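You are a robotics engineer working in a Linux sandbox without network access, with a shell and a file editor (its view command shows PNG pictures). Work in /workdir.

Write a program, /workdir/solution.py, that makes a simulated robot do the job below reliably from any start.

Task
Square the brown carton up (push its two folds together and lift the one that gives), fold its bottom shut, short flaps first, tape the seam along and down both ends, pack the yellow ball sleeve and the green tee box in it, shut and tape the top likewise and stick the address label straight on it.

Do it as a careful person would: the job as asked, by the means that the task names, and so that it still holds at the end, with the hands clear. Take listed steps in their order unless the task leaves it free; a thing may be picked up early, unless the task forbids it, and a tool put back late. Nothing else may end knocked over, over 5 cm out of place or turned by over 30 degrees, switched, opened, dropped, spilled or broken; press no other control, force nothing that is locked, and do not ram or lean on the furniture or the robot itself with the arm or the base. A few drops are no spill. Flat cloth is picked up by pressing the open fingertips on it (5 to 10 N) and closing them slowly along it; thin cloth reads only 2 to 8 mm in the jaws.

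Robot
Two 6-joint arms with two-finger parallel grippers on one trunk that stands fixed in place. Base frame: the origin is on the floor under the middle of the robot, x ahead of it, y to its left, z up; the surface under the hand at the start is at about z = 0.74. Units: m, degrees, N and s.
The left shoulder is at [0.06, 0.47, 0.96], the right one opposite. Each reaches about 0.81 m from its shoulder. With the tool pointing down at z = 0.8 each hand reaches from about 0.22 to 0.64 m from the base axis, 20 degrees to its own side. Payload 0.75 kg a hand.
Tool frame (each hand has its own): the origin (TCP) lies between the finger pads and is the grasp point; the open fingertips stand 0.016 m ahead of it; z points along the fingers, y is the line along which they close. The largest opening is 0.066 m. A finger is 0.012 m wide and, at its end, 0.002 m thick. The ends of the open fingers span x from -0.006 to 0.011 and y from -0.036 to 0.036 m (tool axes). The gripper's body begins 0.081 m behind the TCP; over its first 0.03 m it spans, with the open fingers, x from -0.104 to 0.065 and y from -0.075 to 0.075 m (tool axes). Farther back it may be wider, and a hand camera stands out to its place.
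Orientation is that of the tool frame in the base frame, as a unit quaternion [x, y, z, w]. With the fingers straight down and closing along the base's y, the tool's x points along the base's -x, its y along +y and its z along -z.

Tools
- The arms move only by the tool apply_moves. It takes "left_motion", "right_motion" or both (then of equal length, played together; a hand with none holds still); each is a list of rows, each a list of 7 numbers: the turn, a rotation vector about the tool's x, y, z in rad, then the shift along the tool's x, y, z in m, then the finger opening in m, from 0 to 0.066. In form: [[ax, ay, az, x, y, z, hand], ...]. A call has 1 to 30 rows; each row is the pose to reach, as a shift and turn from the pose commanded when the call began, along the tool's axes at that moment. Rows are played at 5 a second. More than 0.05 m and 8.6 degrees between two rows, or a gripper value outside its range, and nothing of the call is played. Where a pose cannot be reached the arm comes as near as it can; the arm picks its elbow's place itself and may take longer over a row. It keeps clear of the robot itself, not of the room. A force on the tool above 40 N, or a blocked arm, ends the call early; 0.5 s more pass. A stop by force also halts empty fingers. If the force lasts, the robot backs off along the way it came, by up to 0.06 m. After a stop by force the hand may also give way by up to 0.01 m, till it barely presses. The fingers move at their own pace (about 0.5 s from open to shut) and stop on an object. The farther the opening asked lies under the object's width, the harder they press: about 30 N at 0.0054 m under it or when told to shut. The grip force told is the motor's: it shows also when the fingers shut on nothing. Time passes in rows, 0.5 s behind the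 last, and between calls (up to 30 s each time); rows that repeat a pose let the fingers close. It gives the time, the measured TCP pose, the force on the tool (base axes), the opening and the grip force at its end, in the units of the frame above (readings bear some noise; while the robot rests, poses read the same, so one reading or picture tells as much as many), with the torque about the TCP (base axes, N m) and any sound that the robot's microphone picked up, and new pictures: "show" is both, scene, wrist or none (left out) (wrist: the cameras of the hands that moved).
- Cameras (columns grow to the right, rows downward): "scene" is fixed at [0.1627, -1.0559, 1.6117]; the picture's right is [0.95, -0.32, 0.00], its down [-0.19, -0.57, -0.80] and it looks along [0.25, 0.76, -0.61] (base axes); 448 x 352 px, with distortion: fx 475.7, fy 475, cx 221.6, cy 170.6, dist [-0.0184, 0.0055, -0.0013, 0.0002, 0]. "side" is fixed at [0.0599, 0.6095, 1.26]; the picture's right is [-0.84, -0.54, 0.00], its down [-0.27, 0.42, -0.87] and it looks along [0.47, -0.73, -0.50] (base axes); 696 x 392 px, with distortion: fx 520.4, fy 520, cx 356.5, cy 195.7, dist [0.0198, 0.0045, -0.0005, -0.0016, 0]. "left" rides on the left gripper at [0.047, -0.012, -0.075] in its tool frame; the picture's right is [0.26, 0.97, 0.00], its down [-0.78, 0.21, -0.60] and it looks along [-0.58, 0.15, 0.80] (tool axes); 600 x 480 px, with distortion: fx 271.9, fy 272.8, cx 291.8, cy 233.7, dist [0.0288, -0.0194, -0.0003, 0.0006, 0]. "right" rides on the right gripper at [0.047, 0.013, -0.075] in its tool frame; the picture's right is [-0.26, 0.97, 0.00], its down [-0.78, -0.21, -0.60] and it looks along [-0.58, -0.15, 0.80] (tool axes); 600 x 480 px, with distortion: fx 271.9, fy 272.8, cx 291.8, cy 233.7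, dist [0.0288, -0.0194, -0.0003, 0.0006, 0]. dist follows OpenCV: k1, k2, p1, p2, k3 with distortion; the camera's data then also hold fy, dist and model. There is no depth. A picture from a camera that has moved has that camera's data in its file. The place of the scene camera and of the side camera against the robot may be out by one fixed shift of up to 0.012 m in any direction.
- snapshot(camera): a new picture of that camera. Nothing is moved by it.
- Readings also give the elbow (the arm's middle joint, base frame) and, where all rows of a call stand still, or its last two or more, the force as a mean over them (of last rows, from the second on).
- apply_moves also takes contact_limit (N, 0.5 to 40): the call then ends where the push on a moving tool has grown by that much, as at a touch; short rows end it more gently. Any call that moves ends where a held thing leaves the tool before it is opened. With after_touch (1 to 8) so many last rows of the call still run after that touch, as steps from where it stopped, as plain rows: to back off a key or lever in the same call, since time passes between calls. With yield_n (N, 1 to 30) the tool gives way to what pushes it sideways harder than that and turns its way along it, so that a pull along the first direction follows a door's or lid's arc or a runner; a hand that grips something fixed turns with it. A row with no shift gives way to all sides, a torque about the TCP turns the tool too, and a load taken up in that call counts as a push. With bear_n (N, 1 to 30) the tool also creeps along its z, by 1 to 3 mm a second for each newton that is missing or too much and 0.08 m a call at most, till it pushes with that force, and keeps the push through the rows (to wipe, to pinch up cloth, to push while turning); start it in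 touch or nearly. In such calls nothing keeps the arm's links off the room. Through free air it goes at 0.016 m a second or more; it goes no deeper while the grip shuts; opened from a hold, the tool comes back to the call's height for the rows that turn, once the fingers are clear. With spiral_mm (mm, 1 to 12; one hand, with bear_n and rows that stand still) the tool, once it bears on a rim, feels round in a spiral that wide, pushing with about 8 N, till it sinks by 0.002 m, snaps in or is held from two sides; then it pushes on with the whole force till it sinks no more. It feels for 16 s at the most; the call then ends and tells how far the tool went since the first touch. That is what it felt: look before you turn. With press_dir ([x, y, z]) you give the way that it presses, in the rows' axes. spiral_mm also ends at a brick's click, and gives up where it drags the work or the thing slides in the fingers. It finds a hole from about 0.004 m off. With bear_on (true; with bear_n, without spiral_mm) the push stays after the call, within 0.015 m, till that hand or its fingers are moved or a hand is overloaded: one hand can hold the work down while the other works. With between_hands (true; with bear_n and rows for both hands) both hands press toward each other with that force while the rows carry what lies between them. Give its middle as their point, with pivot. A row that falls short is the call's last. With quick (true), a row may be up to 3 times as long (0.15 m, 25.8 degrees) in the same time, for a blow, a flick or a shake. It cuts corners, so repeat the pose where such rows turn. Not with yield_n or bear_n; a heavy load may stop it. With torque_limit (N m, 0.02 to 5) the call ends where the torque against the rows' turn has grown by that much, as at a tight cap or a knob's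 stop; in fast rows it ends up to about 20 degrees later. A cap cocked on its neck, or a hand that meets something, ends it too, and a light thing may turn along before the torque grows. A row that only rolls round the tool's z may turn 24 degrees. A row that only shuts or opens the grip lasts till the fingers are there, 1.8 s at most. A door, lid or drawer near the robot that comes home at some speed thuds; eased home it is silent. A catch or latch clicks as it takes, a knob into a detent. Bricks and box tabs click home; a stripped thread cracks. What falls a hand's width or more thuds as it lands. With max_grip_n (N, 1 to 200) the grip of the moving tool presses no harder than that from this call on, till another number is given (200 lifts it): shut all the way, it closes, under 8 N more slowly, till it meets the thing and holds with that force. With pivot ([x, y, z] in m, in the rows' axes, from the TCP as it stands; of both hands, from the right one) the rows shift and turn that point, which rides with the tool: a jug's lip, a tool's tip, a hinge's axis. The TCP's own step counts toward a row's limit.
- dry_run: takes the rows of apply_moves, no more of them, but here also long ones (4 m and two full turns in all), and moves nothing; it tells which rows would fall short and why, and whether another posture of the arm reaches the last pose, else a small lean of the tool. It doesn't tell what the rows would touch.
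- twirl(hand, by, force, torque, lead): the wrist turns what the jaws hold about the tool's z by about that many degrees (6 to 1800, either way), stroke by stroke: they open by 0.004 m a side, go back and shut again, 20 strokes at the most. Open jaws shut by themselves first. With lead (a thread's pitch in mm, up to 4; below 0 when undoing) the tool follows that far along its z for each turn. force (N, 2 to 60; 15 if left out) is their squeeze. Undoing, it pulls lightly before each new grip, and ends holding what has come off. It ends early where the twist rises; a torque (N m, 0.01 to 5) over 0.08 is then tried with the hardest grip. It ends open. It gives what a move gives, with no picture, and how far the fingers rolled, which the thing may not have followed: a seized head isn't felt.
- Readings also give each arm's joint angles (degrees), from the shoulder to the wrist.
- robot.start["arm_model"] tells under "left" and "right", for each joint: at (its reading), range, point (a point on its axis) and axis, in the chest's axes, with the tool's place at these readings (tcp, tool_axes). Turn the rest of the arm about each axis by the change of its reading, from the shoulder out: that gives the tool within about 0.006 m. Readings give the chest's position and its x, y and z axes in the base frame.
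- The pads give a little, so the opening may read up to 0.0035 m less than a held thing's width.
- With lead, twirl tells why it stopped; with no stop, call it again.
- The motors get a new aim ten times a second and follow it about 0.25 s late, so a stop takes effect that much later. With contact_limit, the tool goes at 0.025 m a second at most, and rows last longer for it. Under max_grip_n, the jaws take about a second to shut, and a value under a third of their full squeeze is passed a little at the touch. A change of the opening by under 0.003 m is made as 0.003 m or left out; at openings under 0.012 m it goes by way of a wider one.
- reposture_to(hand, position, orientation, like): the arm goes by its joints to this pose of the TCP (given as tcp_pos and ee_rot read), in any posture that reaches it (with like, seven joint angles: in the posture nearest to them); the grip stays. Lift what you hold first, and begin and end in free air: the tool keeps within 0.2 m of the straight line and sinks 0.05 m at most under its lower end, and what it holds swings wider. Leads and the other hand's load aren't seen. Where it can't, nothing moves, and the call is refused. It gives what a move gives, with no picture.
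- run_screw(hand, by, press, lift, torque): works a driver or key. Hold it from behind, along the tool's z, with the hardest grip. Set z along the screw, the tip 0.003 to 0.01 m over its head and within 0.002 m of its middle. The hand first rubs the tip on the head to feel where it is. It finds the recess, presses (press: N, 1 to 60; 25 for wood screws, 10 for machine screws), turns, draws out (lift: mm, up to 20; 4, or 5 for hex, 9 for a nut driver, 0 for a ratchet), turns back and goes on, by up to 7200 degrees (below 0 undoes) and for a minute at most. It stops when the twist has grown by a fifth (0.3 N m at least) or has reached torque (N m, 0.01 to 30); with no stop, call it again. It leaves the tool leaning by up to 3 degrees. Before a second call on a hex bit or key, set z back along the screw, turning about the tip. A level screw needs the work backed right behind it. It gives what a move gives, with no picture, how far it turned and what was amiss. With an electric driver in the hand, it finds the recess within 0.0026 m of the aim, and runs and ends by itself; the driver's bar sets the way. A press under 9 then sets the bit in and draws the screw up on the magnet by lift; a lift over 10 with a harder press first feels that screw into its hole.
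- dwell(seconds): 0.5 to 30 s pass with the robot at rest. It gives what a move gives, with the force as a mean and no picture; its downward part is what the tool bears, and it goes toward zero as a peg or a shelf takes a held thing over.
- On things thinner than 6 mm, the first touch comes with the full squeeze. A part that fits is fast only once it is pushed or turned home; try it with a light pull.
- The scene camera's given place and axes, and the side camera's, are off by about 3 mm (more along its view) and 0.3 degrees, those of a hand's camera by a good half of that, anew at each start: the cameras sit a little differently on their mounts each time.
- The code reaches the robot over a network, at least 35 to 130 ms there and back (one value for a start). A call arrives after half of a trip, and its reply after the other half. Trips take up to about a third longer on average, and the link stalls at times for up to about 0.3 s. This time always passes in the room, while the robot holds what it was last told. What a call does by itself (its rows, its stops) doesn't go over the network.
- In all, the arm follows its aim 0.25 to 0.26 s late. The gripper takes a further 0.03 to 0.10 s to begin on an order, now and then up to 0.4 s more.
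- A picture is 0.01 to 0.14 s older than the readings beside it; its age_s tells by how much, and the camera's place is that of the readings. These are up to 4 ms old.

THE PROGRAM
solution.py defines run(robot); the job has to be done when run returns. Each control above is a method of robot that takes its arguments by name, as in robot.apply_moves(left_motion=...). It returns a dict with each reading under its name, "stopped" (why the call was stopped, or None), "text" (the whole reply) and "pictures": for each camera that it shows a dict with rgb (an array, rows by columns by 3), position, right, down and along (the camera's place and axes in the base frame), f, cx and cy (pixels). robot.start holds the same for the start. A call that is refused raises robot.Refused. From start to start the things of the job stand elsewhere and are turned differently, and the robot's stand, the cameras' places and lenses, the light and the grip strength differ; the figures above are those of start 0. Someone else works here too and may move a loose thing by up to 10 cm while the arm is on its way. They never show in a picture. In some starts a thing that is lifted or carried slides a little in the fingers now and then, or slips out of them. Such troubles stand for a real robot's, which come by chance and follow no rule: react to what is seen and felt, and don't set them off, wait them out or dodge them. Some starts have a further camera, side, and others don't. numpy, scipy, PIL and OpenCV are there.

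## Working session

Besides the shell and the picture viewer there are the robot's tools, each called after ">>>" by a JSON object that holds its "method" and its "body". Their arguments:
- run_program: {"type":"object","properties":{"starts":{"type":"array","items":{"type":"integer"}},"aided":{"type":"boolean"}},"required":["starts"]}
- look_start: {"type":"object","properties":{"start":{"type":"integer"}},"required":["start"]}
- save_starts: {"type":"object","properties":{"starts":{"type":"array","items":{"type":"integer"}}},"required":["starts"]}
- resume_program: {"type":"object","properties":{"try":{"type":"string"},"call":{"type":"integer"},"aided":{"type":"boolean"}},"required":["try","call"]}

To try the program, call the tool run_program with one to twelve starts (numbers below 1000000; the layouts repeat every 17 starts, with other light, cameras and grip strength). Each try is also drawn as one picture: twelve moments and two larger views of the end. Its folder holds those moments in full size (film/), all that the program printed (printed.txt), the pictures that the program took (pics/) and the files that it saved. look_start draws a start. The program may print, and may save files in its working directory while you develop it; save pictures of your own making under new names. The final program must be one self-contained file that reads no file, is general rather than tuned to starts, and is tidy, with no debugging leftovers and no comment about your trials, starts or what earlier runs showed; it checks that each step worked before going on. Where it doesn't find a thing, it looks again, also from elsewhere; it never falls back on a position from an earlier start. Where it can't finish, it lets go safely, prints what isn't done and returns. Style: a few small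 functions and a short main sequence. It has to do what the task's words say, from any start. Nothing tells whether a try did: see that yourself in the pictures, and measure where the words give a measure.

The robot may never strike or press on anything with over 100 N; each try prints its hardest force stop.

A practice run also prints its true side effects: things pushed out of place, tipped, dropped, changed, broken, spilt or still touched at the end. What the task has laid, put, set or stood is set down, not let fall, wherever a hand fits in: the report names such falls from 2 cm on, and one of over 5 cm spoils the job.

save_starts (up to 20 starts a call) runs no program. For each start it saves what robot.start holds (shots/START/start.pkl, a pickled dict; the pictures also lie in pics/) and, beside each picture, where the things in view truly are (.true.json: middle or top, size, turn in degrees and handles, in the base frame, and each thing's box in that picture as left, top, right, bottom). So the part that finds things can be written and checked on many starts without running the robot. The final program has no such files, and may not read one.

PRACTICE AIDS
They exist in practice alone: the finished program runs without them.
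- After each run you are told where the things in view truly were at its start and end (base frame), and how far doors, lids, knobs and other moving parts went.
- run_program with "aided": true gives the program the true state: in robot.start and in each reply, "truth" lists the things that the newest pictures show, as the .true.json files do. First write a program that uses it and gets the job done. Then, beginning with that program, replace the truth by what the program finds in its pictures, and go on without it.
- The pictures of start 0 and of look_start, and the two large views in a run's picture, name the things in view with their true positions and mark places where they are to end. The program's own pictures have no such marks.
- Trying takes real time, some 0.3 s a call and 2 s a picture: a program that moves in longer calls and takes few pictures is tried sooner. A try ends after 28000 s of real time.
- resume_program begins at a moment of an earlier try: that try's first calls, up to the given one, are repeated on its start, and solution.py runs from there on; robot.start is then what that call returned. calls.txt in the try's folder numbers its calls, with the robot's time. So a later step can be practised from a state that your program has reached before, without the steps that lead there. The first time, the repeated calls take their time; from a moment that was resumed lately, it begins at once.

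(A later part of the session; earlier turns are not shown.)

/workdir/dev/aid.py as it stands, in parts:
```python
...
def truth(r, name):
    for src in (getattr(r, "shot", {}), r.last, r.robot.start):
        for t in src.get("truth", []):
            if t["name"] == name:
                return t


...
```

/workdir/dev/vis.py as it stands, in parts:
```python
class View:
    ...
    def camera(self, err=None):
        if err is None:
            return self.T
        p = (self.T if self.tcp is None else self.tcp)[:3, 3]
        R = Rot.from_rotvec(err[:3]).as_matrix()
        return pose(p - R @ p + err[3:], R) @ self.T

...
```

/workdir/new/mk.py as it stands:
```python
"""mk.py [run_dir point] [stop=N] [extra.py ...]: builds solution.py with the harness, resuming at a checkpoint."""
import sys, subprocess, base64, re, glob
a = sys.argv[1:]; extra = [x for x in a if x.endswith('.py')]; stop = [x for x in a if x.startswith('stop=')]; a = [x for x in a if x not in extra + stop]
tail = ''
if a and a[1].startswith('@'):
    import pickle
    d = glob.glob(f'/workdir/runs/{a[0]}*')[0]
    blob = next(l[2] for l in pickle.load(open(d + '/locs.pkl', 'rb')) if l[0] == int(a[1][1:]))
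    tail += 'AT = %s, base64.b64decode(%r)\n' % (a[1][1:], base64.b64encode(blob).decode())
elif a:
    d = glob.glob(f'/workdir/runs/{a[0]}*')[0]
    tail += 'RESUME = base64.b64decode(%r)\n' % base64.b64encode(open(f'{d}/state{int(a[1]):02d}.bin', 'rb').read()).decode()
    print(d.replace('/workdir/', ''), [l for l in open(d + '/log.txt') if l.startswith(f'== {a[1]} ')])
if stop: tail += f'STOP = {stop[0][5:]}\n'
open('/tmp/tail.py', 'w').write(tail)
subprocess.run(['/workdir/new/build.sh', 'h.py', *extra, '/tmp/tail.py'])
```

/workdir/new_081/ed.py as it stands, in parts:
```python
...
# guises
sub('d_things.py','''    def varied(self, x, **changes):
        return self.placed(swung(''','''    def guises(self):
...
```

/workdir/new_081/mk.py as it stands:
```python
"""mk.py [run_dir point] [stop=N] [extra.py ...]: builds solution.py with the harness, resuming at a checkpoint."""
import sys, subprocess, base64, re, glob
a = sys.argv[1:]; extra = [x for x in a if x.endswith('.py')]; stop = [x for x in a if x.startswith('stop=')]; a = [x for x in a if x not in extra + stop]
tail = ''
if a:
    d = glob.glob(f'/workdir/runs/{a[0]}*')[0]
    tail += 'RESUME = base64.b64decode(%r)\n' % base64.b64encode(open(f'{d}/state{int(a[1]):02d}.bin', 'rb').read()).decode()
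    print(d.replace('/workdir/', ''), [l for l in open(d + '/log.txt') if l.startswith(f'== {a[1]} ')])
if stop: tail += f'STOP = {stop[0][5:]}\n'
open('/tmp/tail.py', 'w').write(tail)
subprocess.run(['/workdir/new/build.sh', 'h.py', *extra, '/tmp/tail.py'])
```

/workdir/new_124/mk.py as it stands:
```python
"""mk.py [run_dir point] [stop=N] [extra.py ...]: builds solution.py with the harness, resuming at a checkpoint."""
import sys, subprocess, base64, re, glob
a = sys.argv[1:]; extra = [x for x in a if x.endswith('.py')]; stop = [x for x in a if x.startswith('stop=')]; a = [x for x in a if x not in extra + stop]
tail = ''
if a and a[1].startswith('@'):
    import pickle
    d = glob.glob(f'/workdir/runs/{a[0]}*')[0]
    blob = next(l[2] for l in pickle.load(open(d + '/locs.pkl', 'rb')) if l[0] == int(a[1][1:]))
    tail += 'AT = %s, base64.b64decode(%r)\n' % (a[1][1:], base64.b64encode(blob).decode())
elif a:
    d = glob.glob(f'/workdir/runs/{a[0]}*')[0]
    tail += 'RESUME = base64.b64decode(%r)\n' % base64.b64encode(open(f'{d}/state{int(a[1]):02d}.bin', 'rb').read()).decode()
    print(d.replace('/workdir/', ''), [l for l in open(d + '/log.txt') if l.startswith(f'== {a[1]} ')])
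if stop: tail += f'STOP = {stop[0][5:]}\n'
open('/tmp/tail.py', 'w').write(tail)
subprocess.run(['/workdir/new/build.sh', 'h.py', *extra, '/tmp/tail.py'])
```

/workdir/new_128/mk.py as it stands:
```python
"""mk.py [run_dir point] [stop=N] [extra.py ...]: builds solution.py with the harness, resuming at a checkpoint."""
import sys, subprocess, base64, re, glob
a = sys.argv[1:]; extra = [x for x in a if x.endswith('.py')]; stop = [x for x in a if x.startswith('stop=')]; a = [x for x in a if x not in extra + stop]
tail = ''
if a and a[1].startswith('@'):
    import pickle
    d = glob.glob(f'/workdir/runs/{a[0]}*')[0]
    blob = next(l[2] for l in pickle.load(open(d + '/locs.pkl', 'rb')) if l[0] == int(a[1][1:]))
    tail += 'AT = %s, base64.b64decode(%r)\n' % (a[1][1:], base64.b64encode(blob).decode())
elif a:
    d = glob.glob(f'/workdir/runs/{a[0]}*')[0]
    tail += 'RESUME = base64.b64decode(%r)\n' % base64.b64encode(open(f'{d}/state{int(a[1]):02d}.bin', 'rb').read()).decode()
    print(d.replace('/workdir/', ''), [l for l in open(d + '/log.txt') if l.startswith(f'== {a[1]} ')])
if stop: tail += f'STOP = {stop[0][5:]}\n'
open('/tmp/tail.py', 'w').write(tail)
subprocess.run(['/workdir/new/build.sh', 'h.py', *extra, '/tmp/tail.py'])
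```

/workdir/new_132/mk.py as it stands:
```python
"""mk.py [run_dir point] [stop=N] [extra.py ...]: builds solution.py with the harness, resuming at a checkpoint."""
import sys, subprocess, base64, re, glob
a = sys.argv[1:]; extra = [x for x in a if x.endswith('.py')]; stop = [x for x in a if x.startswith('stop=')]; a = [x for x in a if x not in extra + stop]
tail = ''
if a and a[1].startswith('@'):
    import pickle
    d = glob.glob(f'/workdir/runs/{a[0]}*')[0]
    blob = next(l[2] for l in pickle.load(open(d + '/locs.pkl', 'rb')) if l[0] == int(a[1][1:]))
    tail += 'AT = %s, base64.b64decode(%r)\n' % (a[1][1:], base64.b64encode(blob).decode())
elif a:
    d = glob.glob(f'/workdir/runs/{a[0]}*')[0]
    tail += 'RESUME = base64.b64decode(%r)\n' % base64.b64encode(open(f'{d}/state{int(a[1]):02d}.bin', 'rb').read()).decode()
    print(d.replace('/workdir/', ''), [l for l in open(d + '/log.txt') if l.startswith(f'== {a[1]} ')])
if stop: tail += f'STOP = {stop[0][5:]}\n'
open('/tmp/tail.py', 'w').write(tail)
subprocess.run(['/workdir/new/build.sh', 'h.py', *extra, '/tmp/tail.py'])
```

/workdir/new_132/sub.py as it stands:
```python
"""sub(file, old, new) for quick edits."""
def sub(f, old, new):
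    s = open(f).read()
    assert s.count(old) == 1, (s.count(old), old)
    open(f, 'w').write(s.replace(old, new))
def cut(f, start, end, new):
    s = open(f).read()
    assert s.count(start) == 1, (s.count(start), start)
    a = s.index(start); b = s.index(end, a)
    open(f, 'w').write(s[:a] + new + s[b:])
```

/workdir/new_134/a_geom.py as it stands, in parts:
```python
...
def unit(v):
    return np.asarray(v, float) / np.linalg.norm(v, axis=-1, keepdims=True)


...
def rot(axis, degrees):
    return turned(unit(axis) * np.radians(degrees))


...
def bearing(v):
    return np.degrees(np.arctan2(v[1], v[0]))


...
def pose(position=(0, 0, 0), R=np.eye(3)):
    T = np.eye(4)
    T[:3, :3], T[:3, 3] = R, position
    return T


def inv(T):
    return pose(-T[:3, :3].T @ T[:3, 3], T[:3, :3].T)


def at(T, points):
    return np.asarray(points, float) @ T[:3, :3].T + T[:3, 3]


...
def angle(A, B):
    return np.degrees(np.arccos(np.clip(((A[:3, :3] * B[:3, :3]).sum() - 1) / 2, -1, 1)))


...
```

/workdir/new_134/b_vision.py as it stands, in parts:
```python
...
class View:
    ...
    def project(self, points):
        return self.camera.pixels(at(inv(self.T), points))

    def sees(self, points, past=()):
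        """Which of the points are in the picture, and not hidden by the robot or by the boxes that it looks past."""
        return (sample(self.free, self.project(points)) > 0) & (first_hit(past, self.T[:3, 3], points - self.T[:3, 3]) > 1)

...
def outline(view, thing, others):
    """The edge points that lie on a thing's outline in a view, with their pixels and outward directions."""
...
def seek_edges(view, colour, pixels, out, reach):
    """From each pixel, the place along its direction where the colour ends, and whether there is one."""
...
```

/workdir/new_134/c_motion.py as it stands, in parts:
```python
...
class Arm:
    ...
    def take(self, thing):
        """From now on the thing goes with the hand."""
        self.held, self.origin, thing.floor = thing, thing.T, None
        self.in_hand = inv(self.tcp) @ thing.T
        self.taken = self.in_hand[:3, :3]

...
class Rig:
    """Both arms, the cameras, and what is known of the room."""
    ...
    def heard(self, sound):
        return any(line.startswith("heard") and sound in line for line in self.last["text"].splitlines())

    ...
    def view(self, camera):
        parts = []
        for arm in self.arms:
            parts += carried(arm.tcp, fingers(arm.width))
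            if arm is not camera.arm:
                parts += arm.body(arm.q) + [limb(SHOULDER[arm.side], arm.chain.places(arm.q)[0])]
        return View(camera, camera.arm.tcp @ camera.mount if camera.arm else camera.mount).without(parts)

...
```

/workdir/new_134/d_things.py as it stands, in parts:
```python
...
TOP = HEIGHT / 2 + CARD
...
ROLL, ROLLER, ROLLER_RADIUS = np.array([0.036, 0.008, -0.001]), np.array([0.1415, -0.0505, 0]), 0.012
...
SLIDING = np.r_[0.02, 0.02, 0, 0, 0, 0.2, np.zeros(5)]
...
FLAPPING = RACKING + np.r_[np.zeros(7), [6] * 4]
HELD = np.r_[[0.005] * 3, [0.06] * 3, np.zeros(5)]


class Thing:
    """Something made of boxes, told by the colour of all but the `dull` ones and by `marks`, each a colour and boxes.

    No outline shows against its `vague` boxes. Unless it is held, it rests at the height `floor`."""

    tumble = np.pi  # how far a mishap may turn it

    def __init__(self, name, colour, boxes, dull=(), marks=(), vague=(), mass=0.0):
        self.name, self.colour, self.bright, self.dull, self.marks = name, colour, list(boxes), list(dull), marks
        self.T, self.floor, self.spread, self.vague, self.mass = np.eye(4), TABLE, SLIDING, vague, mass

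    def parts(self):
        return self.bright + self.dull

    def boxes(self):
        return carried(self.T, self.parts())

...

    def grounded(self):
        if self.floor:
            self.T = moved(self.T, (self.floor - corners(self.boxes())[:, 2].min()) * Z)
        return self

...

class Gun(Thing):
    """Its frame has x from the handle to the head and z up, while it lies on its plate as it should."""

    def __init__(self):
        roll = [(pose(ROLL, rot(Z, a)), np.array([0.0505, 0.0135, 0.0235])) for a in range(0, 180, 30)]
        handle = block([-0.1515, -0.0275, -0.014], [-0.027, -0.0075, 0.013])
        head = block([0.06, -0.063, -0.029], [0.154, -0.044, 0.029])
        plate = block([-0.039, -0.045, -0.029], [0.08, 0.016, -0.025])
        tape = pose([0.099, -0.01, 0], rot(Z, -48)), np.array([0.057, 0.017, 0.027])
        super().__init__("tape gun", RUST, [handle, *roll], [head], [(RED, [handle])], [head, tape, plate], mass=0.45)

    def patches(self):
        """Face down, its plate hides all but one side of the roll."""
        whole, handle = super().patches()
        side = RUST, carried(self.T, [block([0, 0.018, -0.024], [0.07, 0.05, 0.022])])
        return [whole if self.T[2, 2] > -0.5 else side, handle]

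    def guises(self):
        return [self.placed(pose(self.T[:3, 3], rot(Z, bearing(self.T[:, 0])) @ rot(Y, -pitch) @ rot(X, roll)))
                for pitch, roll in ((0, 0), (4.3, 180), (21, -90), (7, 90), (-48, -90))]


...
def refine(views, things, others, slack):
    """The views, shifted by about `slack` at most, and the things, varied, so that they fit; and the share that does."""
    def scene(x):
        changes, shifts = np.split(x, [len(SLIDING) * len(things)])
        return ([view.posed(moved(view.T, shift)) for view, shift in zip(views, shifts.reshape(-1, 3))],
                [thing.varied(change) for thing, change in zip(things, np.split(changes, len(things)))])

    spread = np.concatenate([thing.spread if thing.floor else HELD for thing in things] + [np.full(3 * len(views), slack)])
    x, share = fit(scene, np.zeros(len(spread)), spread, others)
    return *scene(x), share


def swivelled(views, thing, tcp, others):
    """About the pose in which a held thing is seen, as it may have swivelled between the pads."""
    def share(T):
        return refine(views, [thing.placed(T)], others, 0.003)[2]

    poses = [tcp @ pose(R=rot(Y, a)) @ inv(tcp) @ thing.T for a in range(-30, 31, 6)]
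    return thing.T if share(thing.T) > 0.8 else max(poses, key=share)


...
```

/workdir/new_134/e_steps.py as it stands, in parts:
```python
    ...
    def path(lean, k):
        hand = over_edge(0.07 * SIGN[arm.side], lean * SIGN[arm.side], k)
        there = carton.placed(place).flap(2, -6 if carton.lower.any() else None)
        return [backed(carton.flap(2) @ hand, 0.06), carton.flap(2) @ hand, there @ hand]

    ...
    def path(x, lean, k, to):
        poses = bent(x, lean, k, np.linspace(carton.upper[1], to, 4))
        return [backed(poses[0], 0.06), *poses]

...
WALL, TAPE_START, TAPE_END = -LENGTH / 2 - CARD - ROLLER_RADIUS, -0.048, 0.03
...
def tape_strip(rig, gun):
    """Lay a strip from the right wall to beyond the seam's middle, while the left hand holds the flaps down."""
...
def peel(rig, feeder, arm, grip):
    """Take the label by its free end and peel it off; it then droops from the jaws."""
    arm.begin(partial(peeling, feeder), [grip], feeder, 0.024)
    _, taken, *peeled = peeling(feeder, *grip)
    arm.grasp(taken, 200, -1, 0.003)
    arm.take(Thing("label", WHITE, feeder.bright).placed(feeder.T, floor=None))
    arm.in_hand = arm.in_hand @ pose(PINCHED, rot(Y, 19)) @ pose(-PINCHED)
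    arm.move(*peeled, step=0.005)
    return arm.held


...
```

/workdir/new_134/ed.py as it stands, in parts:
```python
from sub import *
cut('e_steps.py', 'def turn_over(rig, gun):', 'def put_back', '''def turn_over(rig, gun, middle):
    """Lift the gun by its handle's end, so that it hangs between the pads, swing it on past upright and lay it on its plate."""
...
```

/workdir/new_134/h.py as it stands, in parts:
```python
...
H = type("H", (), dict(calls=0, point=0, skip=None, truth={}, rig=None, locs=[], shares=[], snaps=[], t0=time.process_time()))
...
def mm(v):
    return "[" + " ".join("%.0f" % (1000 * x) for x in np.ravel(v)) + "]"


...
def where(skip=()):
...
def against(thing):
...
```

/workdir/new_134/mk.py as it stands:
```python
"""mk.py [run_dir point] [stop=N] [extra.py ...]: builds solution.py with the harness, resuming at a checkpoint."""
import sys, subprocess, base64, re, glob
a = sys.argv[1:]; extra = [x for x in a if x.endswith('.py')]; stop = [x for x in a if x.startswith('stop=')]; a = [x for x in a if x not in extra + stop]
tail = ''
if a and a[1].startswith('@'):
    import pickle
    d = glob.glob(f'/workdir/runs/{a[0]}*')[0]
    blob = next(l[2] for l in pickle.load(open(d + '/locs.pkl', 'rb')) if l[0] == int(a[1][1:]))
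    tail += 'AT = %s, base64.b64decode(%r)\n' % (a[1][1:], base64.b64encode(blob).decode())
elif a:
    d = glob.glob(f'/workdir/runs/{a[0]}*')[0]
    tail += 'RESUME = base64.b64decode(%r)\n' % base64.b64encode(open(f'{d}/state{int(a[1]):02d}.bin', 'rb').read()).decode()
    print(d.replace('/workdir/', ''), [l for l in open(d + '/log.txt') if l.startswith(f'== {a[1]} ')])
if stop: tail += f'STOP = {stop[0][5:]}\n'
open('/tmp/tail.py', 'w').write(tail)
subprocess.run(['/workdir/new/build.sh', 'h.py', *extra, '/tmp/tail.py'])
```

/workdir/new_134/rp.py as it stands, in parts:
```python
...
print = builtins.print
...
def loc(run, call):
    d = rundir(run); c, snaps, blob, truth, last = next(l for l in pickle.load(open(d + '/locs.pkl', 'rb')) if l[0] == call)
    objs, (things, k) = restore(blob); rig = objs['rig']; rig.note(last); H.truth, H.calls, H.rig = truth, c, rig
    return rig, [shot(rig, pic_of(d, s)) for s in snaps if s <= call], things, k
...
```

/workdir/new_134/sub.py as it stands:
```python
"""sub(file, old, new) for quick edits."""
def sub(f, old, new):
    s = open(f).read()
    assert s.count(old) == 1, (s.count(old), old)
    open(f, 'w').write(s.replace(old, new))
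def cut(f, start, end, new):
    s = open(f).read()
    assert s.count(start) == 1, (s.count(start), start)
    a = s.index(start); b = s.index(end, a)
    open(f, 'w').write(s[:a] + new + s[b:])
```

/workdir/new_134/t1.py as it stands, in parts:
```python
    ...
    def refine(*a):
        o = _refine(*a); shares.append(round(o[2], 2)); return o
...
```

```bash
cd /workdir/new; sed -n '/^class Colour/,/^def search/p' b_vision.py | head -60;  sed -n '/^def outline/,$p' b_vision.py
```

```text
class Colour:
    """A tint and how much it may vary; the mix of tints that best sets it off from what is around, and how much that may."""

    def __init__(self, tint, spread, contrast, band=np.inf):
        (self.tint, self.spread, self.contrast), self.band = np.array([tint, spread, contrast], np.float32), band


def solve(misses, x, spread, scale):
    """One least squares step that plays down misses beyond `scale`; x is expected within `spread` of zero."""
    free = np.flatnonzero(spread)
    miss = misses(x)
    slopes = np.column_stack([(misses(x + 1e-3 * spread * u) - miss) / 1e-3 for u in np.eye(len(x))[free]])
    weighed = slopes.T * 0.05 / (1 + (miss / scale) ** 2) ** 2
    step = np.zeros(len(x))
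    step[free] = np.linalg.solve(weighed @ slopes + np.eye(len(free)), weighed @ miss + x[free] / spread[free])
    return x - spread * step


class Matches:
    """The features that two of the views share: for each, the two views' indices and its ray in either camera."""

    def __init__(self, views):
        sift, features, found = cv2.SIFT_create(contrastThreshold=0.02), [], []
        for index, view in enumerate(views):
            points, looks = sift.detectAndCompute(cv2.cvtColor(view.rgb, cv2.COLOR_RGB2GRAY), view.free)
            if len(points) > 1:
                features.append((index, view.camera.rays([p.pt for p in points]), np.float32(unit(np.sqrt(looks)))))
        for (i, rays_i, looks_i), (j, rays_j, looks_j) in combinations(features, 2):
            unlike = 1 - looks_i @ looks_j.T
            best, (first, second) = unlike.argmin(1), np.partition(unlike, 1, axis=1)[:, :2].T
            sure = np.flatnonzero((unlike.argmin(0)[best] == np.arange(len(best))) & (first < 0.64 * second))
            found.append((np.tile([i, j], (len(sure), 1)), np.stack([rays_i[sure], rays_j[best[sure]]], 1)))
        self.pairs, self.rays = map(np.concatenate, zip(*found))

    def lines(self, views):
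        """The first camera's place, the way to the second one, and the two rays in the room."""
        T = np.array([view.T for view in views])[self.pairs]
        return T[:, 0, :3, 3], T[:, 1, :3, 3] - T[:, 0, :3, 3], *np.einsum("nkij,nkj->kni", T[..., :3, :3], self.rays)

    def misses(self, views):
        """By about how many pixels the two rays miss each other."""
        _, base, a, b = self.lines(views)
        across_a, across_b = np.cross(base, a), np.cross(base, b)
        return 270 * (across_a * b).sum(1) / np.sqrt((across_a ** 2 + across_b ** 2).sum(1) + 1e-12)

    def places(self, views):
        origin, base, a, b = self.lines(views)
        normal = np.cross(a, b)
        depth = (np.cross(base, b) * normal).sum(1) / ((normal ** 2).sum(1) + 1e-12)
        good = (np.abs(self.misses(views)) < 1) & (depth > 0) & (np.linalg.norm(normal, axis=1) > 0.1)
        return (origin + depth[:, None] * a)[good]


def scatter(boxes, count):
    """Points spread through the boxes, more of them in the larger ones."""
    area = np.array([np.sort(half)[1:].prod() for _, half in boxes])
    return place(boxes, RANDOM.choice(len(boxes), count, p=area / area.sum()), RANDOM.uniform(-1, 1, (count, 3)))


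def search(views, patches, centre, spread):
def outline(view, thing, others):
    """The edge points that lie on a thing's outline in a view, with their pixels and outward directions."""
    boxes = thing.looks()
    owner, local, along = edge_points(boxes)
    points = place(boxes, owner, local)
    pixels = view.project(points)
    out = unit((view.project(place(boxes, owner, local + 0.01 * along)) - pixels + 1e-9) @ [[0, -1], [1, 0]])
    ahead, behind = (np.isfinite(view.hits(boxes, pixels + k * out)) for k in (0.4, -0.4))
    out[ahead] *= -1
    bare = np.isinf(view.hits(boxes + carried(thing.T, thing.vague), pixels + 4 * out))
    keep = (ahead != behind) & bare & view.sees(points, others)
    return owner[keep], local[keep], pixels[keep], out[keep]


def seek_edges(view, colour, pixels, out, reach):
    """From each pixel, the place along its direction where the colour ends, and whether there is one."""
    offsets = np.arange(-reach - 2, reach + 3)
    lines, across = pixels[:, None] + offsets[:, None] * out[:, None], out[:, None, ::-1] * [1, -1]
    values = sum(sample(view.tint, lines + k * across) for k in (-1.5, 0, 1.5)) @ colour.contrast / 3
    free = sample(view.free, lines) > 0
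    fall = (values[:, :-2] - values[:, 2:]) * (free[:, :-2] & free[:, 2:])
    before, here, after = fall[:, :-2], fall[:, 1:-1], fall[:, 2:]
    merit = (np.minimum(here, 0.2) + 0.3 * here) * np.exp(-0.5 * (offsets[2:-2] / reach) ** 2)
    best = np.arange(len(pixels)), np.argmax(merit * (here >= np.maximum(before, after)), 1)
    fine = np.clip(0.5 * (after - before)[best] / np.maximum((2 * here - before - after)[best], 1e-6), -0.5, 0.5)
    return pixels + (offsets[2:-2][best[1]] + fine)[:, None] * out, here[best] > 0.07


def fit(scene, x, spread, others, reaches=(20, 14, 10, 6, 4, 3), more=lambda views: []):
    """Find x so that scene(x), views and things, has the outlines that are seen; gives x and the share that fits."""
    for reach in reaches:
        (views, things), edges, count = scene(x), [], 0
        for (i, view), (k, thing) in product(enumerate(views), enumerate(things)):
            hiding = others + [box for other in things if other is not thing for box in other.boxes()]
            owner, local, pixels, out = outline(view, thing, hiding)
            if len(owner):
                found, clear = seek_edges(view, thing.colour, pixels, out, reach)
                edges.append((i, k, owner[clear], local[clear], found[clear], out[clear]))
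                count += len(owner)

        def misses(x):
            views, things = scene(x)
            boxes = [thing.looks() for thing in things]
            return np.concatenate([more(views)] + [((views[i].project(place(boxes[k], owner, local)) - found) * out).sum(1)
                                                   for i, k, owner, local, found, out in edges])

        for _ in range(2):
            x = solve(misses, x, spread, max(1.5, reach / 3))
    return x, (np.abs(misses(x)) < 2.5).sum() / max(count, 30)
```

```bash
cd /workdir/new; cat > /tmp/l1.py <<'EOF'
exec(open('/workdir/new/rp.py').read())
rig, views, things, k = loc('134_start123', 1156)
others = rig.boxes(*things)
vs, seen, share = refine(views, things, others, 0.003)
print(share, against(seen[0]))
_, alone, s1 = refine(views, [things[0]], rig.boxes(things[0]), 0.003); print(s1, against(alone[0]))
ims=[]
for v in vs:
    c = v.project(seen[0].T[:3,3][None])[0]; r = 70; S=3
    M = np.float32([[S,0,-S*(c[0]-r)],[0,S,-S*(c[1]-r)]])
    im = v.rgb.copy(); im[v.free==0]//=2
    im = cv2.warpAffine(im, M, (2*r*S,2*r*S), flags=cv2.INTER_CUBIC)
    t=seen[0]; owner, local, px, o = outline(v, t, others+seen[1].boxes())
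    if len(owner):
        found, clear = seek_edges(v, t.colour, px, o, 3); good = clear & (np.abs(((found - px) * o).sum(1)) < 2.5)
        print(v.camera.name, len(owner), good.mean())
        for p,g in zip(px,good): cv2.circle(im, tuple(np.int32(S*(p-c+r))), 2, (0,255,0) if g else (255,0,255), -1)
    ims.append(im)
cv2.imwrite('/workdir/v/a.png', np.hstack(ims)[...,::-1])
EOF
python3 /tmp/l1.py
```

```text
0.8787446504992867 err [6 -2 4] 0 tilt 31
0.7186147186147186 err [7 -1 3] -0 tilt 31
scene 68 1.0
right 84 0.9285714285714286
left 25 0.72
side 55 0.14545454545454545
```

View /workdir/v/a.png

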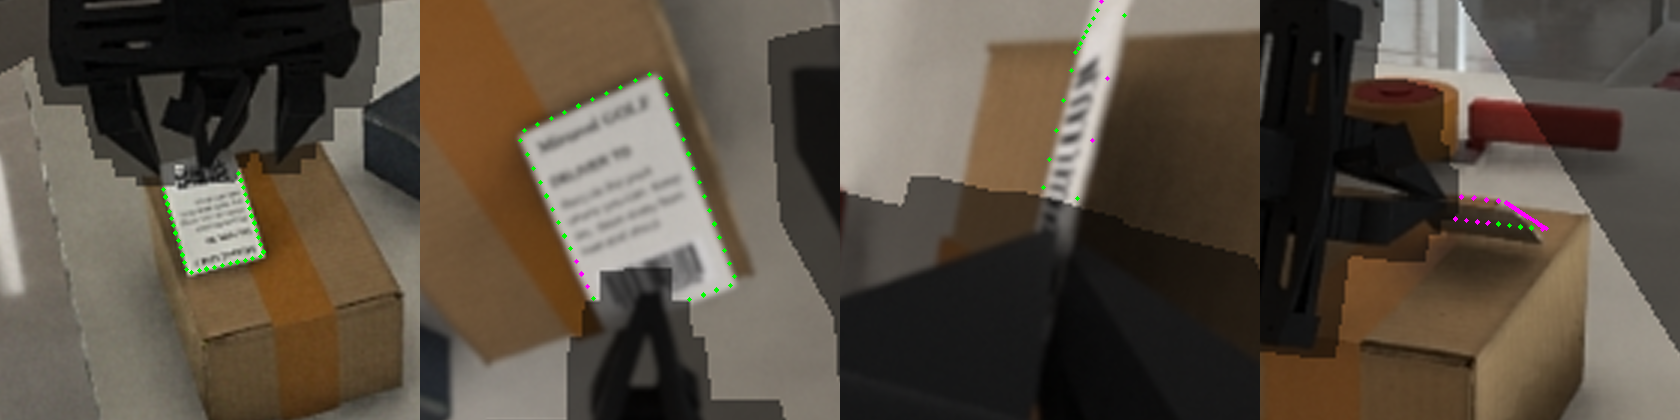

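```bash
cd /workdir/new; cat > /tmp/e.py <<'EOF'
import sys; sys.path.insert(0,'/workdir/new')
from sub import *
sub('d_things.py','''    return thing.T if share(thing.T) > 0.8 else max(poses, key=share)
''','''    if share(thing.T) > 0.8:
        return thing.T
    return max(poses, key=lambda T: share(T) - angle(T, thing.T) / 120)
''')
sub('d_things.py','''    def grounded(self):
        if self.floor:''','''    def shows_in(self, view):
        return True

    def grounded(self):
        if self.floor:''')
sub('d_things.py','''class Gun(Thing):''','''class Label(Thing):
    def shows_in(self, view):
        """Only its face tells where it is; from the side, its curl misleads."""
        return unit((view.T - self.T)[:3, 3]) @ self.T[:3, 2] > 0.35


class Gun(Thing):''')
sub('b_vision.py','''& bare & view.sees(points, others)''','''& bare & view.sees(points, others) & thing.shows_in(view)''')
sub('e_steps.py','''arm.take(Thing("label"''','''arm.take(Label("label"''')
EOF
python3 /tmp/e.py; cat > /tmp/l2.py <<'EOF'
import sys, re
exec(open('/workdir/new/rp.py').read())
part=int(sys.argv[1])
logs=sorted(glob.glob('/workdir/runs/1[0-3]*/log.txt'))
cases=[(os.path.basename(os.path.dirname(f)), int(m.group(1))) for f in logs for m in re.finditer(r'#(\d+) see label_carton/lay label', open(f).read())]
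for run, call in cases[part::2]:
    out=[]
    try:
      for a in (0, 8, -15):
        rig, views, things, k = loc(run, call)
        label, carton = things; label.__class__ = Label
        arm = next(x for x in rig.arms if x.held is label)
        label.T = arm.tcp @ pose(R=rot(Y, a)) @ inv(arm.tcp) @ label.T
        label.T = swivelled(views, label, arm.tcp, rig.boxes(label))
        _, seen, share = refine(views, things, rig.boxes(*things), 0.003)
        t, c = H.truth['address label'], H.truth['brown carton']
        e = (bearing(seen[0].T[:3,0]) - t['yaw'] - 90 + 90) % 180 - 90; ec = (bearing(seen[1].T[:3,0]) - c['yaw'] + 90) % 180 - 90
        out.append('%.2f %5.1f' % (share, e-ec))
      print(run, *out, [v.camera.name[:2] for v in views if label.shows_in(v)], arm.side[0], sep=' | ', flush=True)
    except Exception as e: print(run, 'skip', type(e).__name__)
EOF
python3 /tmp/l2.py 0 > /tmp/o0.txt & python3 /tmp/l2.py 1 > /tmp/o1.txt; wait; cat /tmp/o0.txt /tmp/o1.txt | sort | tr -d "'"
```

```text
104_start56 skip IndexError
104_start61 skip IndexError
104_start67 skip IndexError
114_start68 skip IndexError
114_start70 skip IndexError
114_start71 skip IndexError
114_start74 skip IndexError
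114_start82 skip IndexError
117_start77 skip IndexError
117_start83 skip IndexError
117_start89 skip IndexError
117_start94 skip IndexError
117_start97 skip IndexError
124_start102 | 0.93  -1.2 | 0.91  -4.6 | 0.93  -0.1 | [ri, si] | l
124_start103 | 0.97   0.8 | 0.96   3.9 | 0.97  -0.5 | [le, si] | r
124_start106 | 0.97   0.2 | 0.97  -3.7 | 0.96   1.1 | [sc, ri, si] | l
124_start117 | 0.98  -0.5 | 0.97  -4.2 | 0.98   1.2 | [sc, ri] | l
124_start118 | 0.97   0.4 | 0.94   5.2 | 0.97  -1.1 | [sc, le] | r
128_start104 | 0.96  -1.2 | 0.95  -4.9 | 0.96  -0.0 | [sc, ri] | l
128_start108 | 0.99  -0.5 | 0.96  -3.9 | 0.99   1.3 | [ri, si] | l
128_start109 | 0.93   0.1 | 0.93  -5.0 | 0.95   1.7 | [ri, si] | l
128_start110 | 0.97  -0.7 | 0.96  -4.4 | 0.97   0.5 | [sc, ri] | l
128_start111 | 0.96  -0.4 | 0.95  -3.8 | 0.96   1.3 | [sc, ri, si] | l
128_start112 | 0.96  -0.3 | 0.95  -4.3 | 0.96   1.0 | [ri, si] | l
128_start113 | 0.98  -0.2 | 0.97  -4.2 | 0.97   0.8 | [sc, ri] | l
134_start121 | 0.97  -0.9 | 0.97  -1.6 | 0.97  -1.9 | [ri] | l
134_start122 | 0.98   0.3 | 0.97  -3.0 | 0.98   1.4 | [sc, ri] | l
134_start123 | 0.93   0.2 | 0.95  -5.7 | 0.95   1.9 | [sc, ri] | l
134_start124 | 0.86  -0.5 | 0.85  -5.1 | 0.86   1.3 | [sc, ri] | l
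134_start125 | 0.97  -1.3 | 0.94  -5.5 | 0.96   0.2 | [sc, ri, si] | l
134_start126 | 0.95  -1.0 | 0.96  -4.2 | 0.95   0.4 | [sc, ri, si] | l
134_start127 | 0.96  -0.4 | 0.95  -3.4 | 0.95   3.7 | [sc, ri, si] | l
134_start128 | 0.96   0.0 | 0.97  -2.9 | 0.96   3.4 | [sc, ri, si] | l
134_start133 | 0.96  -0.9 | 0.95  -5.9 | 0.96   0.2 | [ri] | l
134_start134 | 0.99  -0.6 | 0.96  -4.6 | 0.99   1.4 | [sc, ri] | l
134_start135 | 0.99   0.7 | 0.99   1.8 | 0.99  -1.1 | [le] | r
134_start136 | 0.95  -1.3 | 0.93  -5.2 | 0.95   0.4 | [sc, ri] | l
```

```bash
cd /workdir/new; cat > /tmp/e.py <<'EOF'
import sys; sys.path.insert(0,'/workdir/new')
from sub import *
sub('d_things.py','''HELD = np.r_[[0.005] * 3, [0.06] * 3, np.zeros(5)]
''','''HELD = np.r_[[0.005] * 3, [0.06] * 3, np.zeros(5)]
''')
sub('d_things.py','''    tumble = np.pi  # how far a mishap may turn it
''','''    tumble = np.pi  # how far a mishap may turn it
    spread_in_hand = HELD
''')
sub('d_things.py','''class Label(Thing):
''','''class Label(Thing):
    spread_in_hand = HELD + SLIDING

''')
sub('d_things.py','''    spread = np.concatenate([thing.spread if thing.floor else HELD for thing in things] + [np.full(3 * len(views), slack)])
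''','''    spread = np.concatenate([thing.spread if thing.floor else thing.spread_in_hand for thing in things]
                            + [np.full(3 * len(views), slack)])
''')
EOF
python3 /tmp/e.py; sed -i 's/1\[0-3\]\*/1[23]*/' /tmp/l2.py;  python3 /tmp/l2.py 0 > /tmp/o0.txt & python3 /tmp/l2.py 1 > /tmp/o1.txt; wait; cat /tmp/o0.txt /tmp/o1.txt | sort | tr -d "'"
```

```text
124_start102 | 0.94  -1.7 | 0.94  -2.3 | 0.94  -1.1 | [ri, si] | l
124_start103 | 0.97   1.2 | 0.97   1.7 | 0.97   0.5 | [le, si] | r
124_start106 | 0.96   0.1 | 0.96  -0.2 | 0.96   0.4 | [sc, ri, si] | l
124_start117 | 0.98  -1.1 | 0.98  -1.9 | 0.97  -0.7 | [sc, ri] | l
124_start118 | 0.97   0.4 | 0.97   0.5 | 0.96   0.2 | [sc, le] | r
128_start104 | 0.96  -1.7 | 0.96  -2.3 | 0.96  -1.0 | [sc, ri] | l
128_start108 | 0.99  -1.0 | 0.99  -1.5 | 0.99  -0.3 | [ri, si] | l
128_start109 | 0.97  -1.0 | 0.97  -2.0 | 0.96   0.6 | [ri, si] | l
128_start110 | 0.96  -1.0 | 0.96  -1.3 | 0.96  -0.8 | [sc, ri] | l
128_start111 | 0.96  -0.4 | 0.96  -0.7 | 0.96  -0.0 | [sc, ri, si] | l
128_start112 | 0.96  -0.7 | 0.96  -1.2 | 0.96  -0.0 | [ri, si] | l
128_start113 | 0.97  -0.6 | 0.97  -1.0 | 0.97  -0.2 | [sc, ri] | l
134_start121 | 0.96  -1.1 | 0.97  -1.3 | 0.96  -1.1 | [ri] | l
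134_start122 | 0.98   0.2 | 0.98  -0.1 | 0.98   0.4 | [sc, ri] | l
134_start123 | 0.95   0.2 | 0.94  -0.0 | 0.95   0.6 | [sc, ri] | l
134_start124 | 0.86  -1.1 | 0.87  -1.6 | 0.86  -0.7 | [sc, ri] | l
134_start125 | 0.97  -2.7 | 0.96  -3.5 | 0.96  -0.8 | [sc, ri, si] | l
134_start126 | 0.95  -1.2 | 0.95  -1.5 | 0.95  -0.8 | [sc, ri, si] | l
134_start127 | 0.96  -1.1 | 0.96  -1.8 | 0.96  -0.3 | [sc, ri, si] | l
134_start128 | 0.96  -0.2 | 0.96  -0.3 | 0.97   0.1 | [sc, ri, si] | l
134_start133 | 0.96  -1.2 | 0.97  -1.2 | 0.96  -1.1 | [ri] | l
134_start134 | 0.99  -1.0 | 0.99  -1.4 | 0.99  -0.2 | [sc, ri] | l
134_start135 | 0.98   0.8 | 0.98   1.1 | 0.98   0.3 | [le] | r
134_start136 | 0.95  -1.5 | 0.96  -1.8 | 0.95  -1.1 | [sc, ri] | l
```

```bash
cd /workdir/new; sed -i 's/@ self.T\[:3, 2\] > 0.35/@ self.T[:3, 2] > 0.55/' d_things.py; python3 /tmp/l2.py 0 > /tmp/o0.txt & python3 /tmp/l2.py 1 > /tmp/o1.txt; wait; cat /tmp/o0.txt /tmp/o1.txt | sort | tr -d "'" | cut -c10-
```

```text
102 | 0.94  -1.7 | 0.94  -2.3 | 0.94  -1.1 | [ri, si] | l
103 | 0.97   1.2 | 0.97   1.7 | 0.97   0.5 | [le, si] | r
106 | 0.96   0.1 | 0.96  -0.1 | 0.96   0.3 | [ri, si] | l
117 | 0.98  -1.1 | 0.98  -1.9 | 0.97  -0.7 | [sc, ri] | l
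118 | 0.97   0.4 | 0.97   0.5 | 0.96   0.2 | [sc, le] | r
104 | 0.96  -1.7 | 0.96  -2.3 | 0.96  -1.0 | [sc, ri] | l
108 | 0.99  -1.0 | 0.99  -1.5 | 0.99  -0.3 | [ri, si] | l
109 | 0.97  -1.0 | 0.97  -2.0 | 0.96   0.6 | [ri, si] | l
110 | 0.96  -1.0 | 0.96  -1.3 | 0.96  -0.8 | [sc, ri] | l
111 | 0.96  -0.4 | 0.96  -0.7 | 0.96  -0.0 | [sc, ri, si] | l
112 | 0.96  -0.7 | 0.96  -1.2 | 0.96  -0.0 | [ri, si] | l
113 | 0.97  -0.6 | 0.97  -1.0 | 0.97  -0.2 | [sc, ri] | l
121 | 0.96  -1.1 | 0.97  -1.3 | 0.96  -1.1 | [ri] | l
122 | 0.98   0.2 | 0.98  -0.1 | 0.98   0.4 | [sc, ri] | l
123 | 0.95   0.2 | 0.94  -0.0 | 0.95   0.6 | [sc, ri] | l
124 | 0.86  -1.1 | 0.87  -1.6 | 0.86  -0.7 | [sc, ri] | l
125 | 0.97  -2.7 | 0.96  -3.5 | 0.96  -0.8 | [sc, ri, si] | l
126 | 0.95  -1.2 | 0.95  -1.5 | 0.95  -0.8 | [sc, ri, si] | l
127 | 0.96  -1.1 | 0.96  -1.8 | 0.96  -0.3 | [sc, ri, si] | l
128 | 0.96  -0.2 | 0.96  -0.3 | 0.97   0.1 | [sc, ri, si] | l
133 | 0.96  -1.2 | 0.97  -1.2 | 0.96  -1.1 | [ri] | l
134 | 0.99  -1.0 | 0.99  -1.4 | 0.99  -0.2 | [sc, ri] | l
135 | 0.98   0.8 | 0.98   1.1 | 0.98   0.3 | [le] | r
136 | 0.95  -1.5 | 0.96  -1.8 | 0.95  -1.1 | [sc, ri] | l
```

```bash
cd /workdir/new; sed -i 's/@ self.T\[:3, 2\] > 0.55/@ self.T[:3, 2] > 0.35/; s/spread_in_hand = HELD + SLIDING$/spread_in_hand = HELD + SLIDING \/ 2/' d_things.py; cat > x2.py <<'EOF'


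def patch(rig):
    _play = Rig.play
    def play(rig, *a, **k):
        out = _play(rig, *a, **k)
        if "roll_up" in where(("play", "move")):
            T = inv(rig.carton.T) @ rig.right.tcp @ rig.right.in_hand
            print("   rip" if rig.heard("rip") else "   ---", mm(at(T, ROLLER) - [WALL, 0, TOP]), np.round(rig.last["right_wrist_force"]), np.round(rig.last["right_ft_torque"], 2))
        return out
    Rig.play = play
EOF
python3 mk.py 134_start136 15 stop=17 x2.py
```

```text
runs/134_start136 ['== 15 tape_strip tape gun #659 t=870 cpu=150\n']
```

>>> {"method": "resume_program", "body": {"try": "runs/134_start136", "call": 659, "aided": true}}

```text
start 136: the program ran to its end; ended at 942 s after 63 calls; force stops 0; side effects: none; picture: runs/136_start136/film.png
truly, at the start (base frame, m): brown carton middle [0.458, -0.162, 0.742], turned -77.0 degrees; yellow ball sleeve middle [0.391, 0.181, 0.763], turned 102.0 degrees; brown carton inside top [0.414, -0.171, 0.818], turned -77.0 degrees; green tee box middle [0.393, 0.055, 0.755], turned 9.0 degrees; address label middle [0.525, 0.099, 0.815], turned -116.0 degrees; brown carton left bottom flap middle [0.368, -0.151, 0.748], turned to 0.0 degrees (shut 90.0, open 0.0); brown carton front bottom flap middle [0.371, -0.181, 0.742], turned to 0.0 degrees (shut 90.0, open 0.0); brown carton back bottom flap middle [0.404, -0.327, 0.751], turned to 0.0 degrees (shut 90.0, open 0.0); brown carton left wall middle [0.451, -0.132, 0.748], turned to 2.0 degrees (shut 90.0, open 0.0); brown carton right bottom flap middle [0.415, -0.356, 0.744], turned to -0.0 degrees (shut 90.0, open 0.0); brown carton back wall middle [0.491, -0.308, 0.751], turned to 178.0 degrees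 (shut 90.0, open 0.0); brown carton right wall middle [0.497, -0.337, 0.744], turned to 2.0 degrees (shut 90.0, open 0.0); brown carton left top flap middle [0.534, -0.113, 0.748], turned to 0.0 degrees (shut 90.0, open 0.0); brown carton front top flap middle [0.544, -0.142, 0.742], turned to 0.0 degrees (shut 90.0, open 0.0); brown carton back top flap middle [0.577, -0.288, 0.751], turned to 0.0 degrees (shut 90.0, open 0.0); brown carton right top flap middle [0.58, -0.318, 0.744], turned to -0.0 degrees (shut 90.0, open 0.0)
truly, at the end (base frame, m): brown carton middle [0.313, -0.061, 0.792], turned 91.0 degrees; yellow ball sleeve middle [0.482, 0.34, 0.763], turned -180.0 degrees; brown carton inside top [0.389, -0.06, 0.748], turned 91.0 degrees; green tee box middle [0.545, 0.25, 0.755], turned 0.0 degrees; address label middle [0.525, 0.099, 0.815], turned -116.0 degrees; brown carton left top flap middle [0.391, -0.166, 0.877], turned to 1.3 degrees (shut 90.0, open 0.0); brown carton right top flap middle [0.388, 0.047, 0.877], turned to 0.0 degrees (shut 90.0, open 0.0); brown carton front top flap middle [0.313, -0.061, 0.881], turned to 0.9 degrees (shut 90.0, open 0.0); brown carton left wall middle [0.391, -0.167, 0.792], turned to 90.1 degrees (shut 90.0, open 0.0); brown carton back top flap middle [0.466, -0.06, 0.881], turned to 0.4 degrees (shut 90.0, open 0.0); brown carton right wall middle [0.388, 0.047, 0.792], turned to 90.1 degrees (shut 90.0, open 0.0); brown carton left bottom flap middle [0.391, -0.129, 0.746], turned to 89.8 degrees (shut 90.0, open 0.0); brown carton right bottom flap middle [0.388, 0.008, 0.746], turned to 89.8 degrees (shut 90.0, open 0.0); brown carton back wall middle [0.466, -0.06, 0.792], turned to 89.9 degrees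 (shut 90.0, open 0.0); brown carton front bottom flap middle [0.351, -0.061, 0.742], turned to 90.1 degrees (shut 90.0, open 0.0); label feeder middle [0.556, 0.084, 0.777], turned -116.0 degrees
truly, parts that move: brown carton left bottom flap turns from 90 (shut) to 0 (open) degrees: 0 at the start, -4.8 to 98.4 on the way, 89.8 at the end; brown carton front bottom flap turns from 90 (shut) to 0 (open) degrees: 0 at the start, -1.1 to 90.3 on the way, 90.1 at the end; brown carton back bottom flap turns from 90 (shut) to 0 (open) degrees: 0 at the start, -1.7 to 90.3 on the way, 90.1 at the end; brown carton left wall turns from 90 (shut) to 0 (open) degrees: 2 at the start, 2 to 135 on the way, 90.1 at the end; brown carton right bottom flap turns from 90 (shut) to 0 (open) degrees: -0 at the start, -0 to 172 on the way, 89.8 at the end; brown carton back wall turns from 90 (shut) to 0 (open) degrees: 178 at the start, 45 to 178 on the way, 89.9 at the end; brown carton right wall turns from 90 (shut) to 0 (open) degrees: 2 at the start, 2 to 135 on the way, 90.1 at the end; brown carton left top flap turns from 90 (shut) to 0 (open) degrees: 0 at the start, 0 to 8.7 on the way, 1.3 at the end
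```

```bash
cd /workdir; cut -c1-160 runs/136_*/log.txt | head -24
```

```text
== 15 flip carton #660 t=871 cpu=0
  #669 see flip/squeeze carton 0.94 sc ri le si d=2 [0 0 -0] [-0 -0 -0] [402 -57] 90 sk 90  err [5 2 0] -0 w90 b 90 91 90 90
  l flip/squeeze cost 0.20 (0 1) [  25   37  114  -76  -68 -154]
  #679 see flip/squeeze carton 0.9 sc ri le si d=1 [0 -0 0] [0 -1 1] [402 -56] 90 sk 90  err [5 2 0] -0 w90 b 90 91 90 90
  r flip/squeeze cost 0.26 (0 1) [   9   35  122  -92  -76 -156]
  #686 see squeeze/strayed carton 0.92 sc ri le si d=0 [0 -1 -0] [-0 0 0] [402 -56] 90 sk 90  err [5 2 0] -0 w90 b 90 91 90 90
  #711 see flip/look carton 0.92 sc ri le si d=9 [-0 1 1] [-0 -0 0] [394 -58] 91 sk 90 [3 2 5 1] err [5 2 2] 0 w90 b 90 90 90 90
  #716 shows flip/taped 0.26
== 16 pack it #717 t=940 cpu=6
== 17 hold carton #718 t=941 cpu=6
end w90 b 90 90 90 -
```

```bash
cd /workdir/new; cat > x1.py <<'EOF'


def job(rig):
    _play = Rig.play
    def play(rig, *a, **k):
        out = _play(rig, *a, **k)
        if "roll_up" in where(("play", "move")):
            T = inv(rig.carton.T) @ rig.right.tcp @ rig.right.in_hand
            print("   rip" if rig.heard("rip") else "   ---", mm(at(T, ROLLER) - [WALL, 0, TOP]), np.round(rig.last["right_wrist_force"]), np.round(rig.last["right_ft_torque"], 2))
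        return out
    Rig.play = play
    tape_strip(rig, rig.gun)
EOF
python3 mk.py 134_start136 @666 x1.py
```

```text
(no output)
```

>>> {"method": "resume_program", "body": {"try": "runs/134_start136", "call": 666, "aided": true}}

```text
start 136: the program ran to its end; ended at 1055 s after 137 calls; force stops 0; side effects: mail carton back bottom is still touched; mail carton front bottom is still touched; picture: runs/137_start136/film.png
truly, at the start (base frame, m): brown carton middle [0.458, -0.162, 0.742], turned -77.0 degrees; yellow ball sleeve middle [0.391, 0.181, 0.763], turned 102.0 degrees; brown carton inside top [0.414, -0.171, 0.818], turned -77.0 degrees; green tee box middle [0.393, 0.055, 0.755], turned 9.0 degrees; address label middle [0.525, 0.099, 0.815], turned -116.0 degrees; brown carton left bottom flap middle [0.368, -0.151, 0.748], turned to 0.0 degrees (shut 90.0, open 0.0); brown carton front bottom flap middle [0.371, -0.181, 0.742], turned to 0.0 degrees (shut 90.0, open 0.0); brown carton back bottom flap middle [0.404, -0.327, 0.751], turned to 0.0 degrees (shut 90.0, open 0.0); brown carton left wall middle [0.451, -0.132, 0.748], turned to 2.0 degrees (shut 90.0, open 0.0); brown carton right bottom flap middle [0.415, -0.356, 0.744], turned to -0.0 degrees (shut 90.0, open 0.0); brown carton back wall middle [0.491, -0.308, 0.751], turned to 178.0 degrees (shut 90.0, open 0.0); brown carton right wall middle [0.497, -0.337, 0.744], turned to 2.0 degrees (shut 90.0, open 0.0); brown carton left top flap middle [0.534, -0.113, 0.748], turned to 0.0 degrees (shut 90.0, open 0.0); brown carton front top flap middle [0.544, -0.142, 0.742], turned to 0.0 degrees (shut 90.0, open 0.0); brown carton back top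 flap middle [0.577, -0.288, 0.751], turned to 0.0 degrees (shut 90.0, open 0.0); brown carton right top flap middle [0.58, -0.318, 0.744], turned to -0.0 degrees (shut 90.0, open 0.0)
truly, at the end (base frame, m): brown carton middle [0.473, -0.059, 0.866], turned 90.0 degrees; yellow ball sleeve middle [0.482, 0.34, 0.763], turned -180.0 degrees; brown carton inside top [0.396, -0.059, 0.911], turned 90.0 degrees; green tee box middle [0.545, 0.25, 0.755], turned 0.0 degrees; address label middle [0.525, 0.099, 0.815], turned -116.0 degrees; brown carton right bottom flap middle [0.397, 0.01, 0.913], turned to 91.0 degrees (shut 90.0, open 0.0); brown carton right wall middle [0.397, 0.048, 0.866], turned to 90.1 degrees (shut 90.0, open 0.0); brown carton front bottom flap middle [0.435, -0.059, 0.917], turned to 90.1 degrees (shut 90.0, open 0.0); brown carton back bottom flap middle [0.357, -0.059, 0.917], turned to 90.1 degrees (shut 90.0, open 0.0); brown carton back wall middle [0.319, -0.059, 0.866], turned to 89.9 degrees (shut 90.0, open 0.0); brown carton left bottom flap middle [0.395, -0.128, 0.913], turned to 89.8 degrees (shut 90.0, open 0.0); brown carton right top flap middle [0.397, 0.048, 0.782], turned to 0.0 degrees (shut 90.0, open 0.0); brown carton front top flap middle [0.472, -0.059, 0.778], turned to 0.8 degrees (shut 90.0, open 0.0); brown carton back top flap middle [0.32, -0.059, 0.778], turned to 0.5 degrees (shut 90.0, open 0.0); brown carton left wall middle [0.395, -0.166, 0.866], turned to 90.1 degrees (shut 90.0, open 0.0); label feeder middle [0.556, 0.084, 0.777], turned -116.0 degrees
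truly, parts that move: brown carton left bottom flap turns from 90 (shut) to 0 (open) degrees: 0 at the start, 0 to 90 on the way, 89.8 at the end; brown carton front bottom flap turns from 90 (shut) to 0 (open) degrees: 0 at the start, 0 to 90.3 on the way, 90.1 at the end; brown carton back bottom flap turns from 90 (shut) to 0 (open) degrees: 0 at the start, 0 to 90.3 on the way, 90.1 at the end; brown carton left wall turns from 90 (shut) to 0 (open) degrees: 2 at the start, 2 to 90.1 on the way, 90.1 at the end; brown carton right bottom flap turns from 90 (shut) to 0 (open) degrees: -0 at the start, -0 to 91 on the way, 91 at the end; brown carton back wall turns from 90 (shut) to 0 (open) degrees: 178 at the start, 89.9 to 178 on the way, 89.9 at the end; brown carton right wall turns from 90 (shut) to 0 (open) degrees: 2 at the start, 2 to 90.1 on the way, 90.1 at the end; brown carton left top flap turns from 90 (shut) to 0 (open) degrees: 0 at the start, 0 to 1.2 on the way, 1.2 at the end
```

```bash
cd /workdir; cut -c1-230 runs/137_*/log.txt | head -24
```

```text
  #673 see tape_strip/take_gun tape gun 0.96 sc ri le si d=3 [0 0 0] [0 -0 -0] [532 -488] 2  err [6 2 0] 1 tilt 0
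  r tape_strip/take_gun cost -0.42 (18 0) [ -4  10 105  -5  66  -8]
  #677 grasp r tape_strip/take_gun w=21.8 f=22
  #679 press l job/tape_strip [0 0 1] [ 0.  0. 17.]
  r tape_strip/upend cost 0.75 ([556 -379 1045]) [  17    1  107  -37   26 -141]
   --- [-38 1 20] [ 0.  1. -7.] [ 0.14 -0.01  0.03]
  #686 see tape_strip/roll_up carton 0.9 0.95 sc le si d=2 [1 0 1] [0 0 0] [401 -55] 90 sk 89  err [4 2 0] -0 w90 b 90 91 90 90 err [4 1 -0] dir -0 -0 grip [-60 -19 -5] [ 0.61 -0.   -0.79]
   --- [-18 1 -47] [-3. -4. -6.] [0.21 0.02 0.05]
   --- [20 -1 -46] [-3. -6. -5.] [-0.77  0.01 -0.11]
   rip [27 0 -49] [ 4.  1. -4.] [-0.87 -0.14 -0.1 ]
   rip [37 -1 6] [ 0. -3. -5.] [-0.49 -0.07  0.03]
   --- [5 -0 25] [ 0.  0. -7.] [ 0.14 -0.09  0.08]
  #694 press r tape_strip/roll_along [0 0 1] [-2. -3. -3.]
  #696 play/play heard: snap
== 1 put_back tape gun #699 t=928 cpu=2
  #700 STOP put_down/travel stopped in row 14 (right hand): the held thing left the tool; the commanded pose is now the measured one
  r put_back/put_down cost 0.09 () [ -4  10 116  -2  37  -8]
Beginning a step anew, as a move ended early (stopped in row 14 (right hand): the held thing left the tool; the commanded pose is now the measured one).
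  #706 see tape_strip/look tape gun 0.0 0.88 0.16 0.28 0.15 0.4 0.1 0.21 0.28 ri si d=405 [0 0 0] [-0 -0 -0] [670 -364] 127  err [7 24 -20] -20 tilt 90
  #712 see tape_strip/look tape gun 0.77 0.77 0.77 0.51 0.97 sc ri le si d=195 [0 0 0] [-0 0 -1] [666 -387] 148  
  #719 see drag/strayed tape gun 0.93 sc ri si d=2 [0 0 0] [-1 0 -0] [667 -387] 148  err [4 1 -2] 1 tilt 90
  r put_back/drag cost 0.48 (0.036 0 15 0) [13 39 59 -8 69 12]
  #722 press r put_back/drag [0 0 3] [1. 0. 4.]
  #730 see put_back/look tape gun 0.04 0.94 sc ri si d=61 [0 0 0] [-1 -0 -0] [667 -396] 147  err [3 0 -2] 1 tilt 90
```

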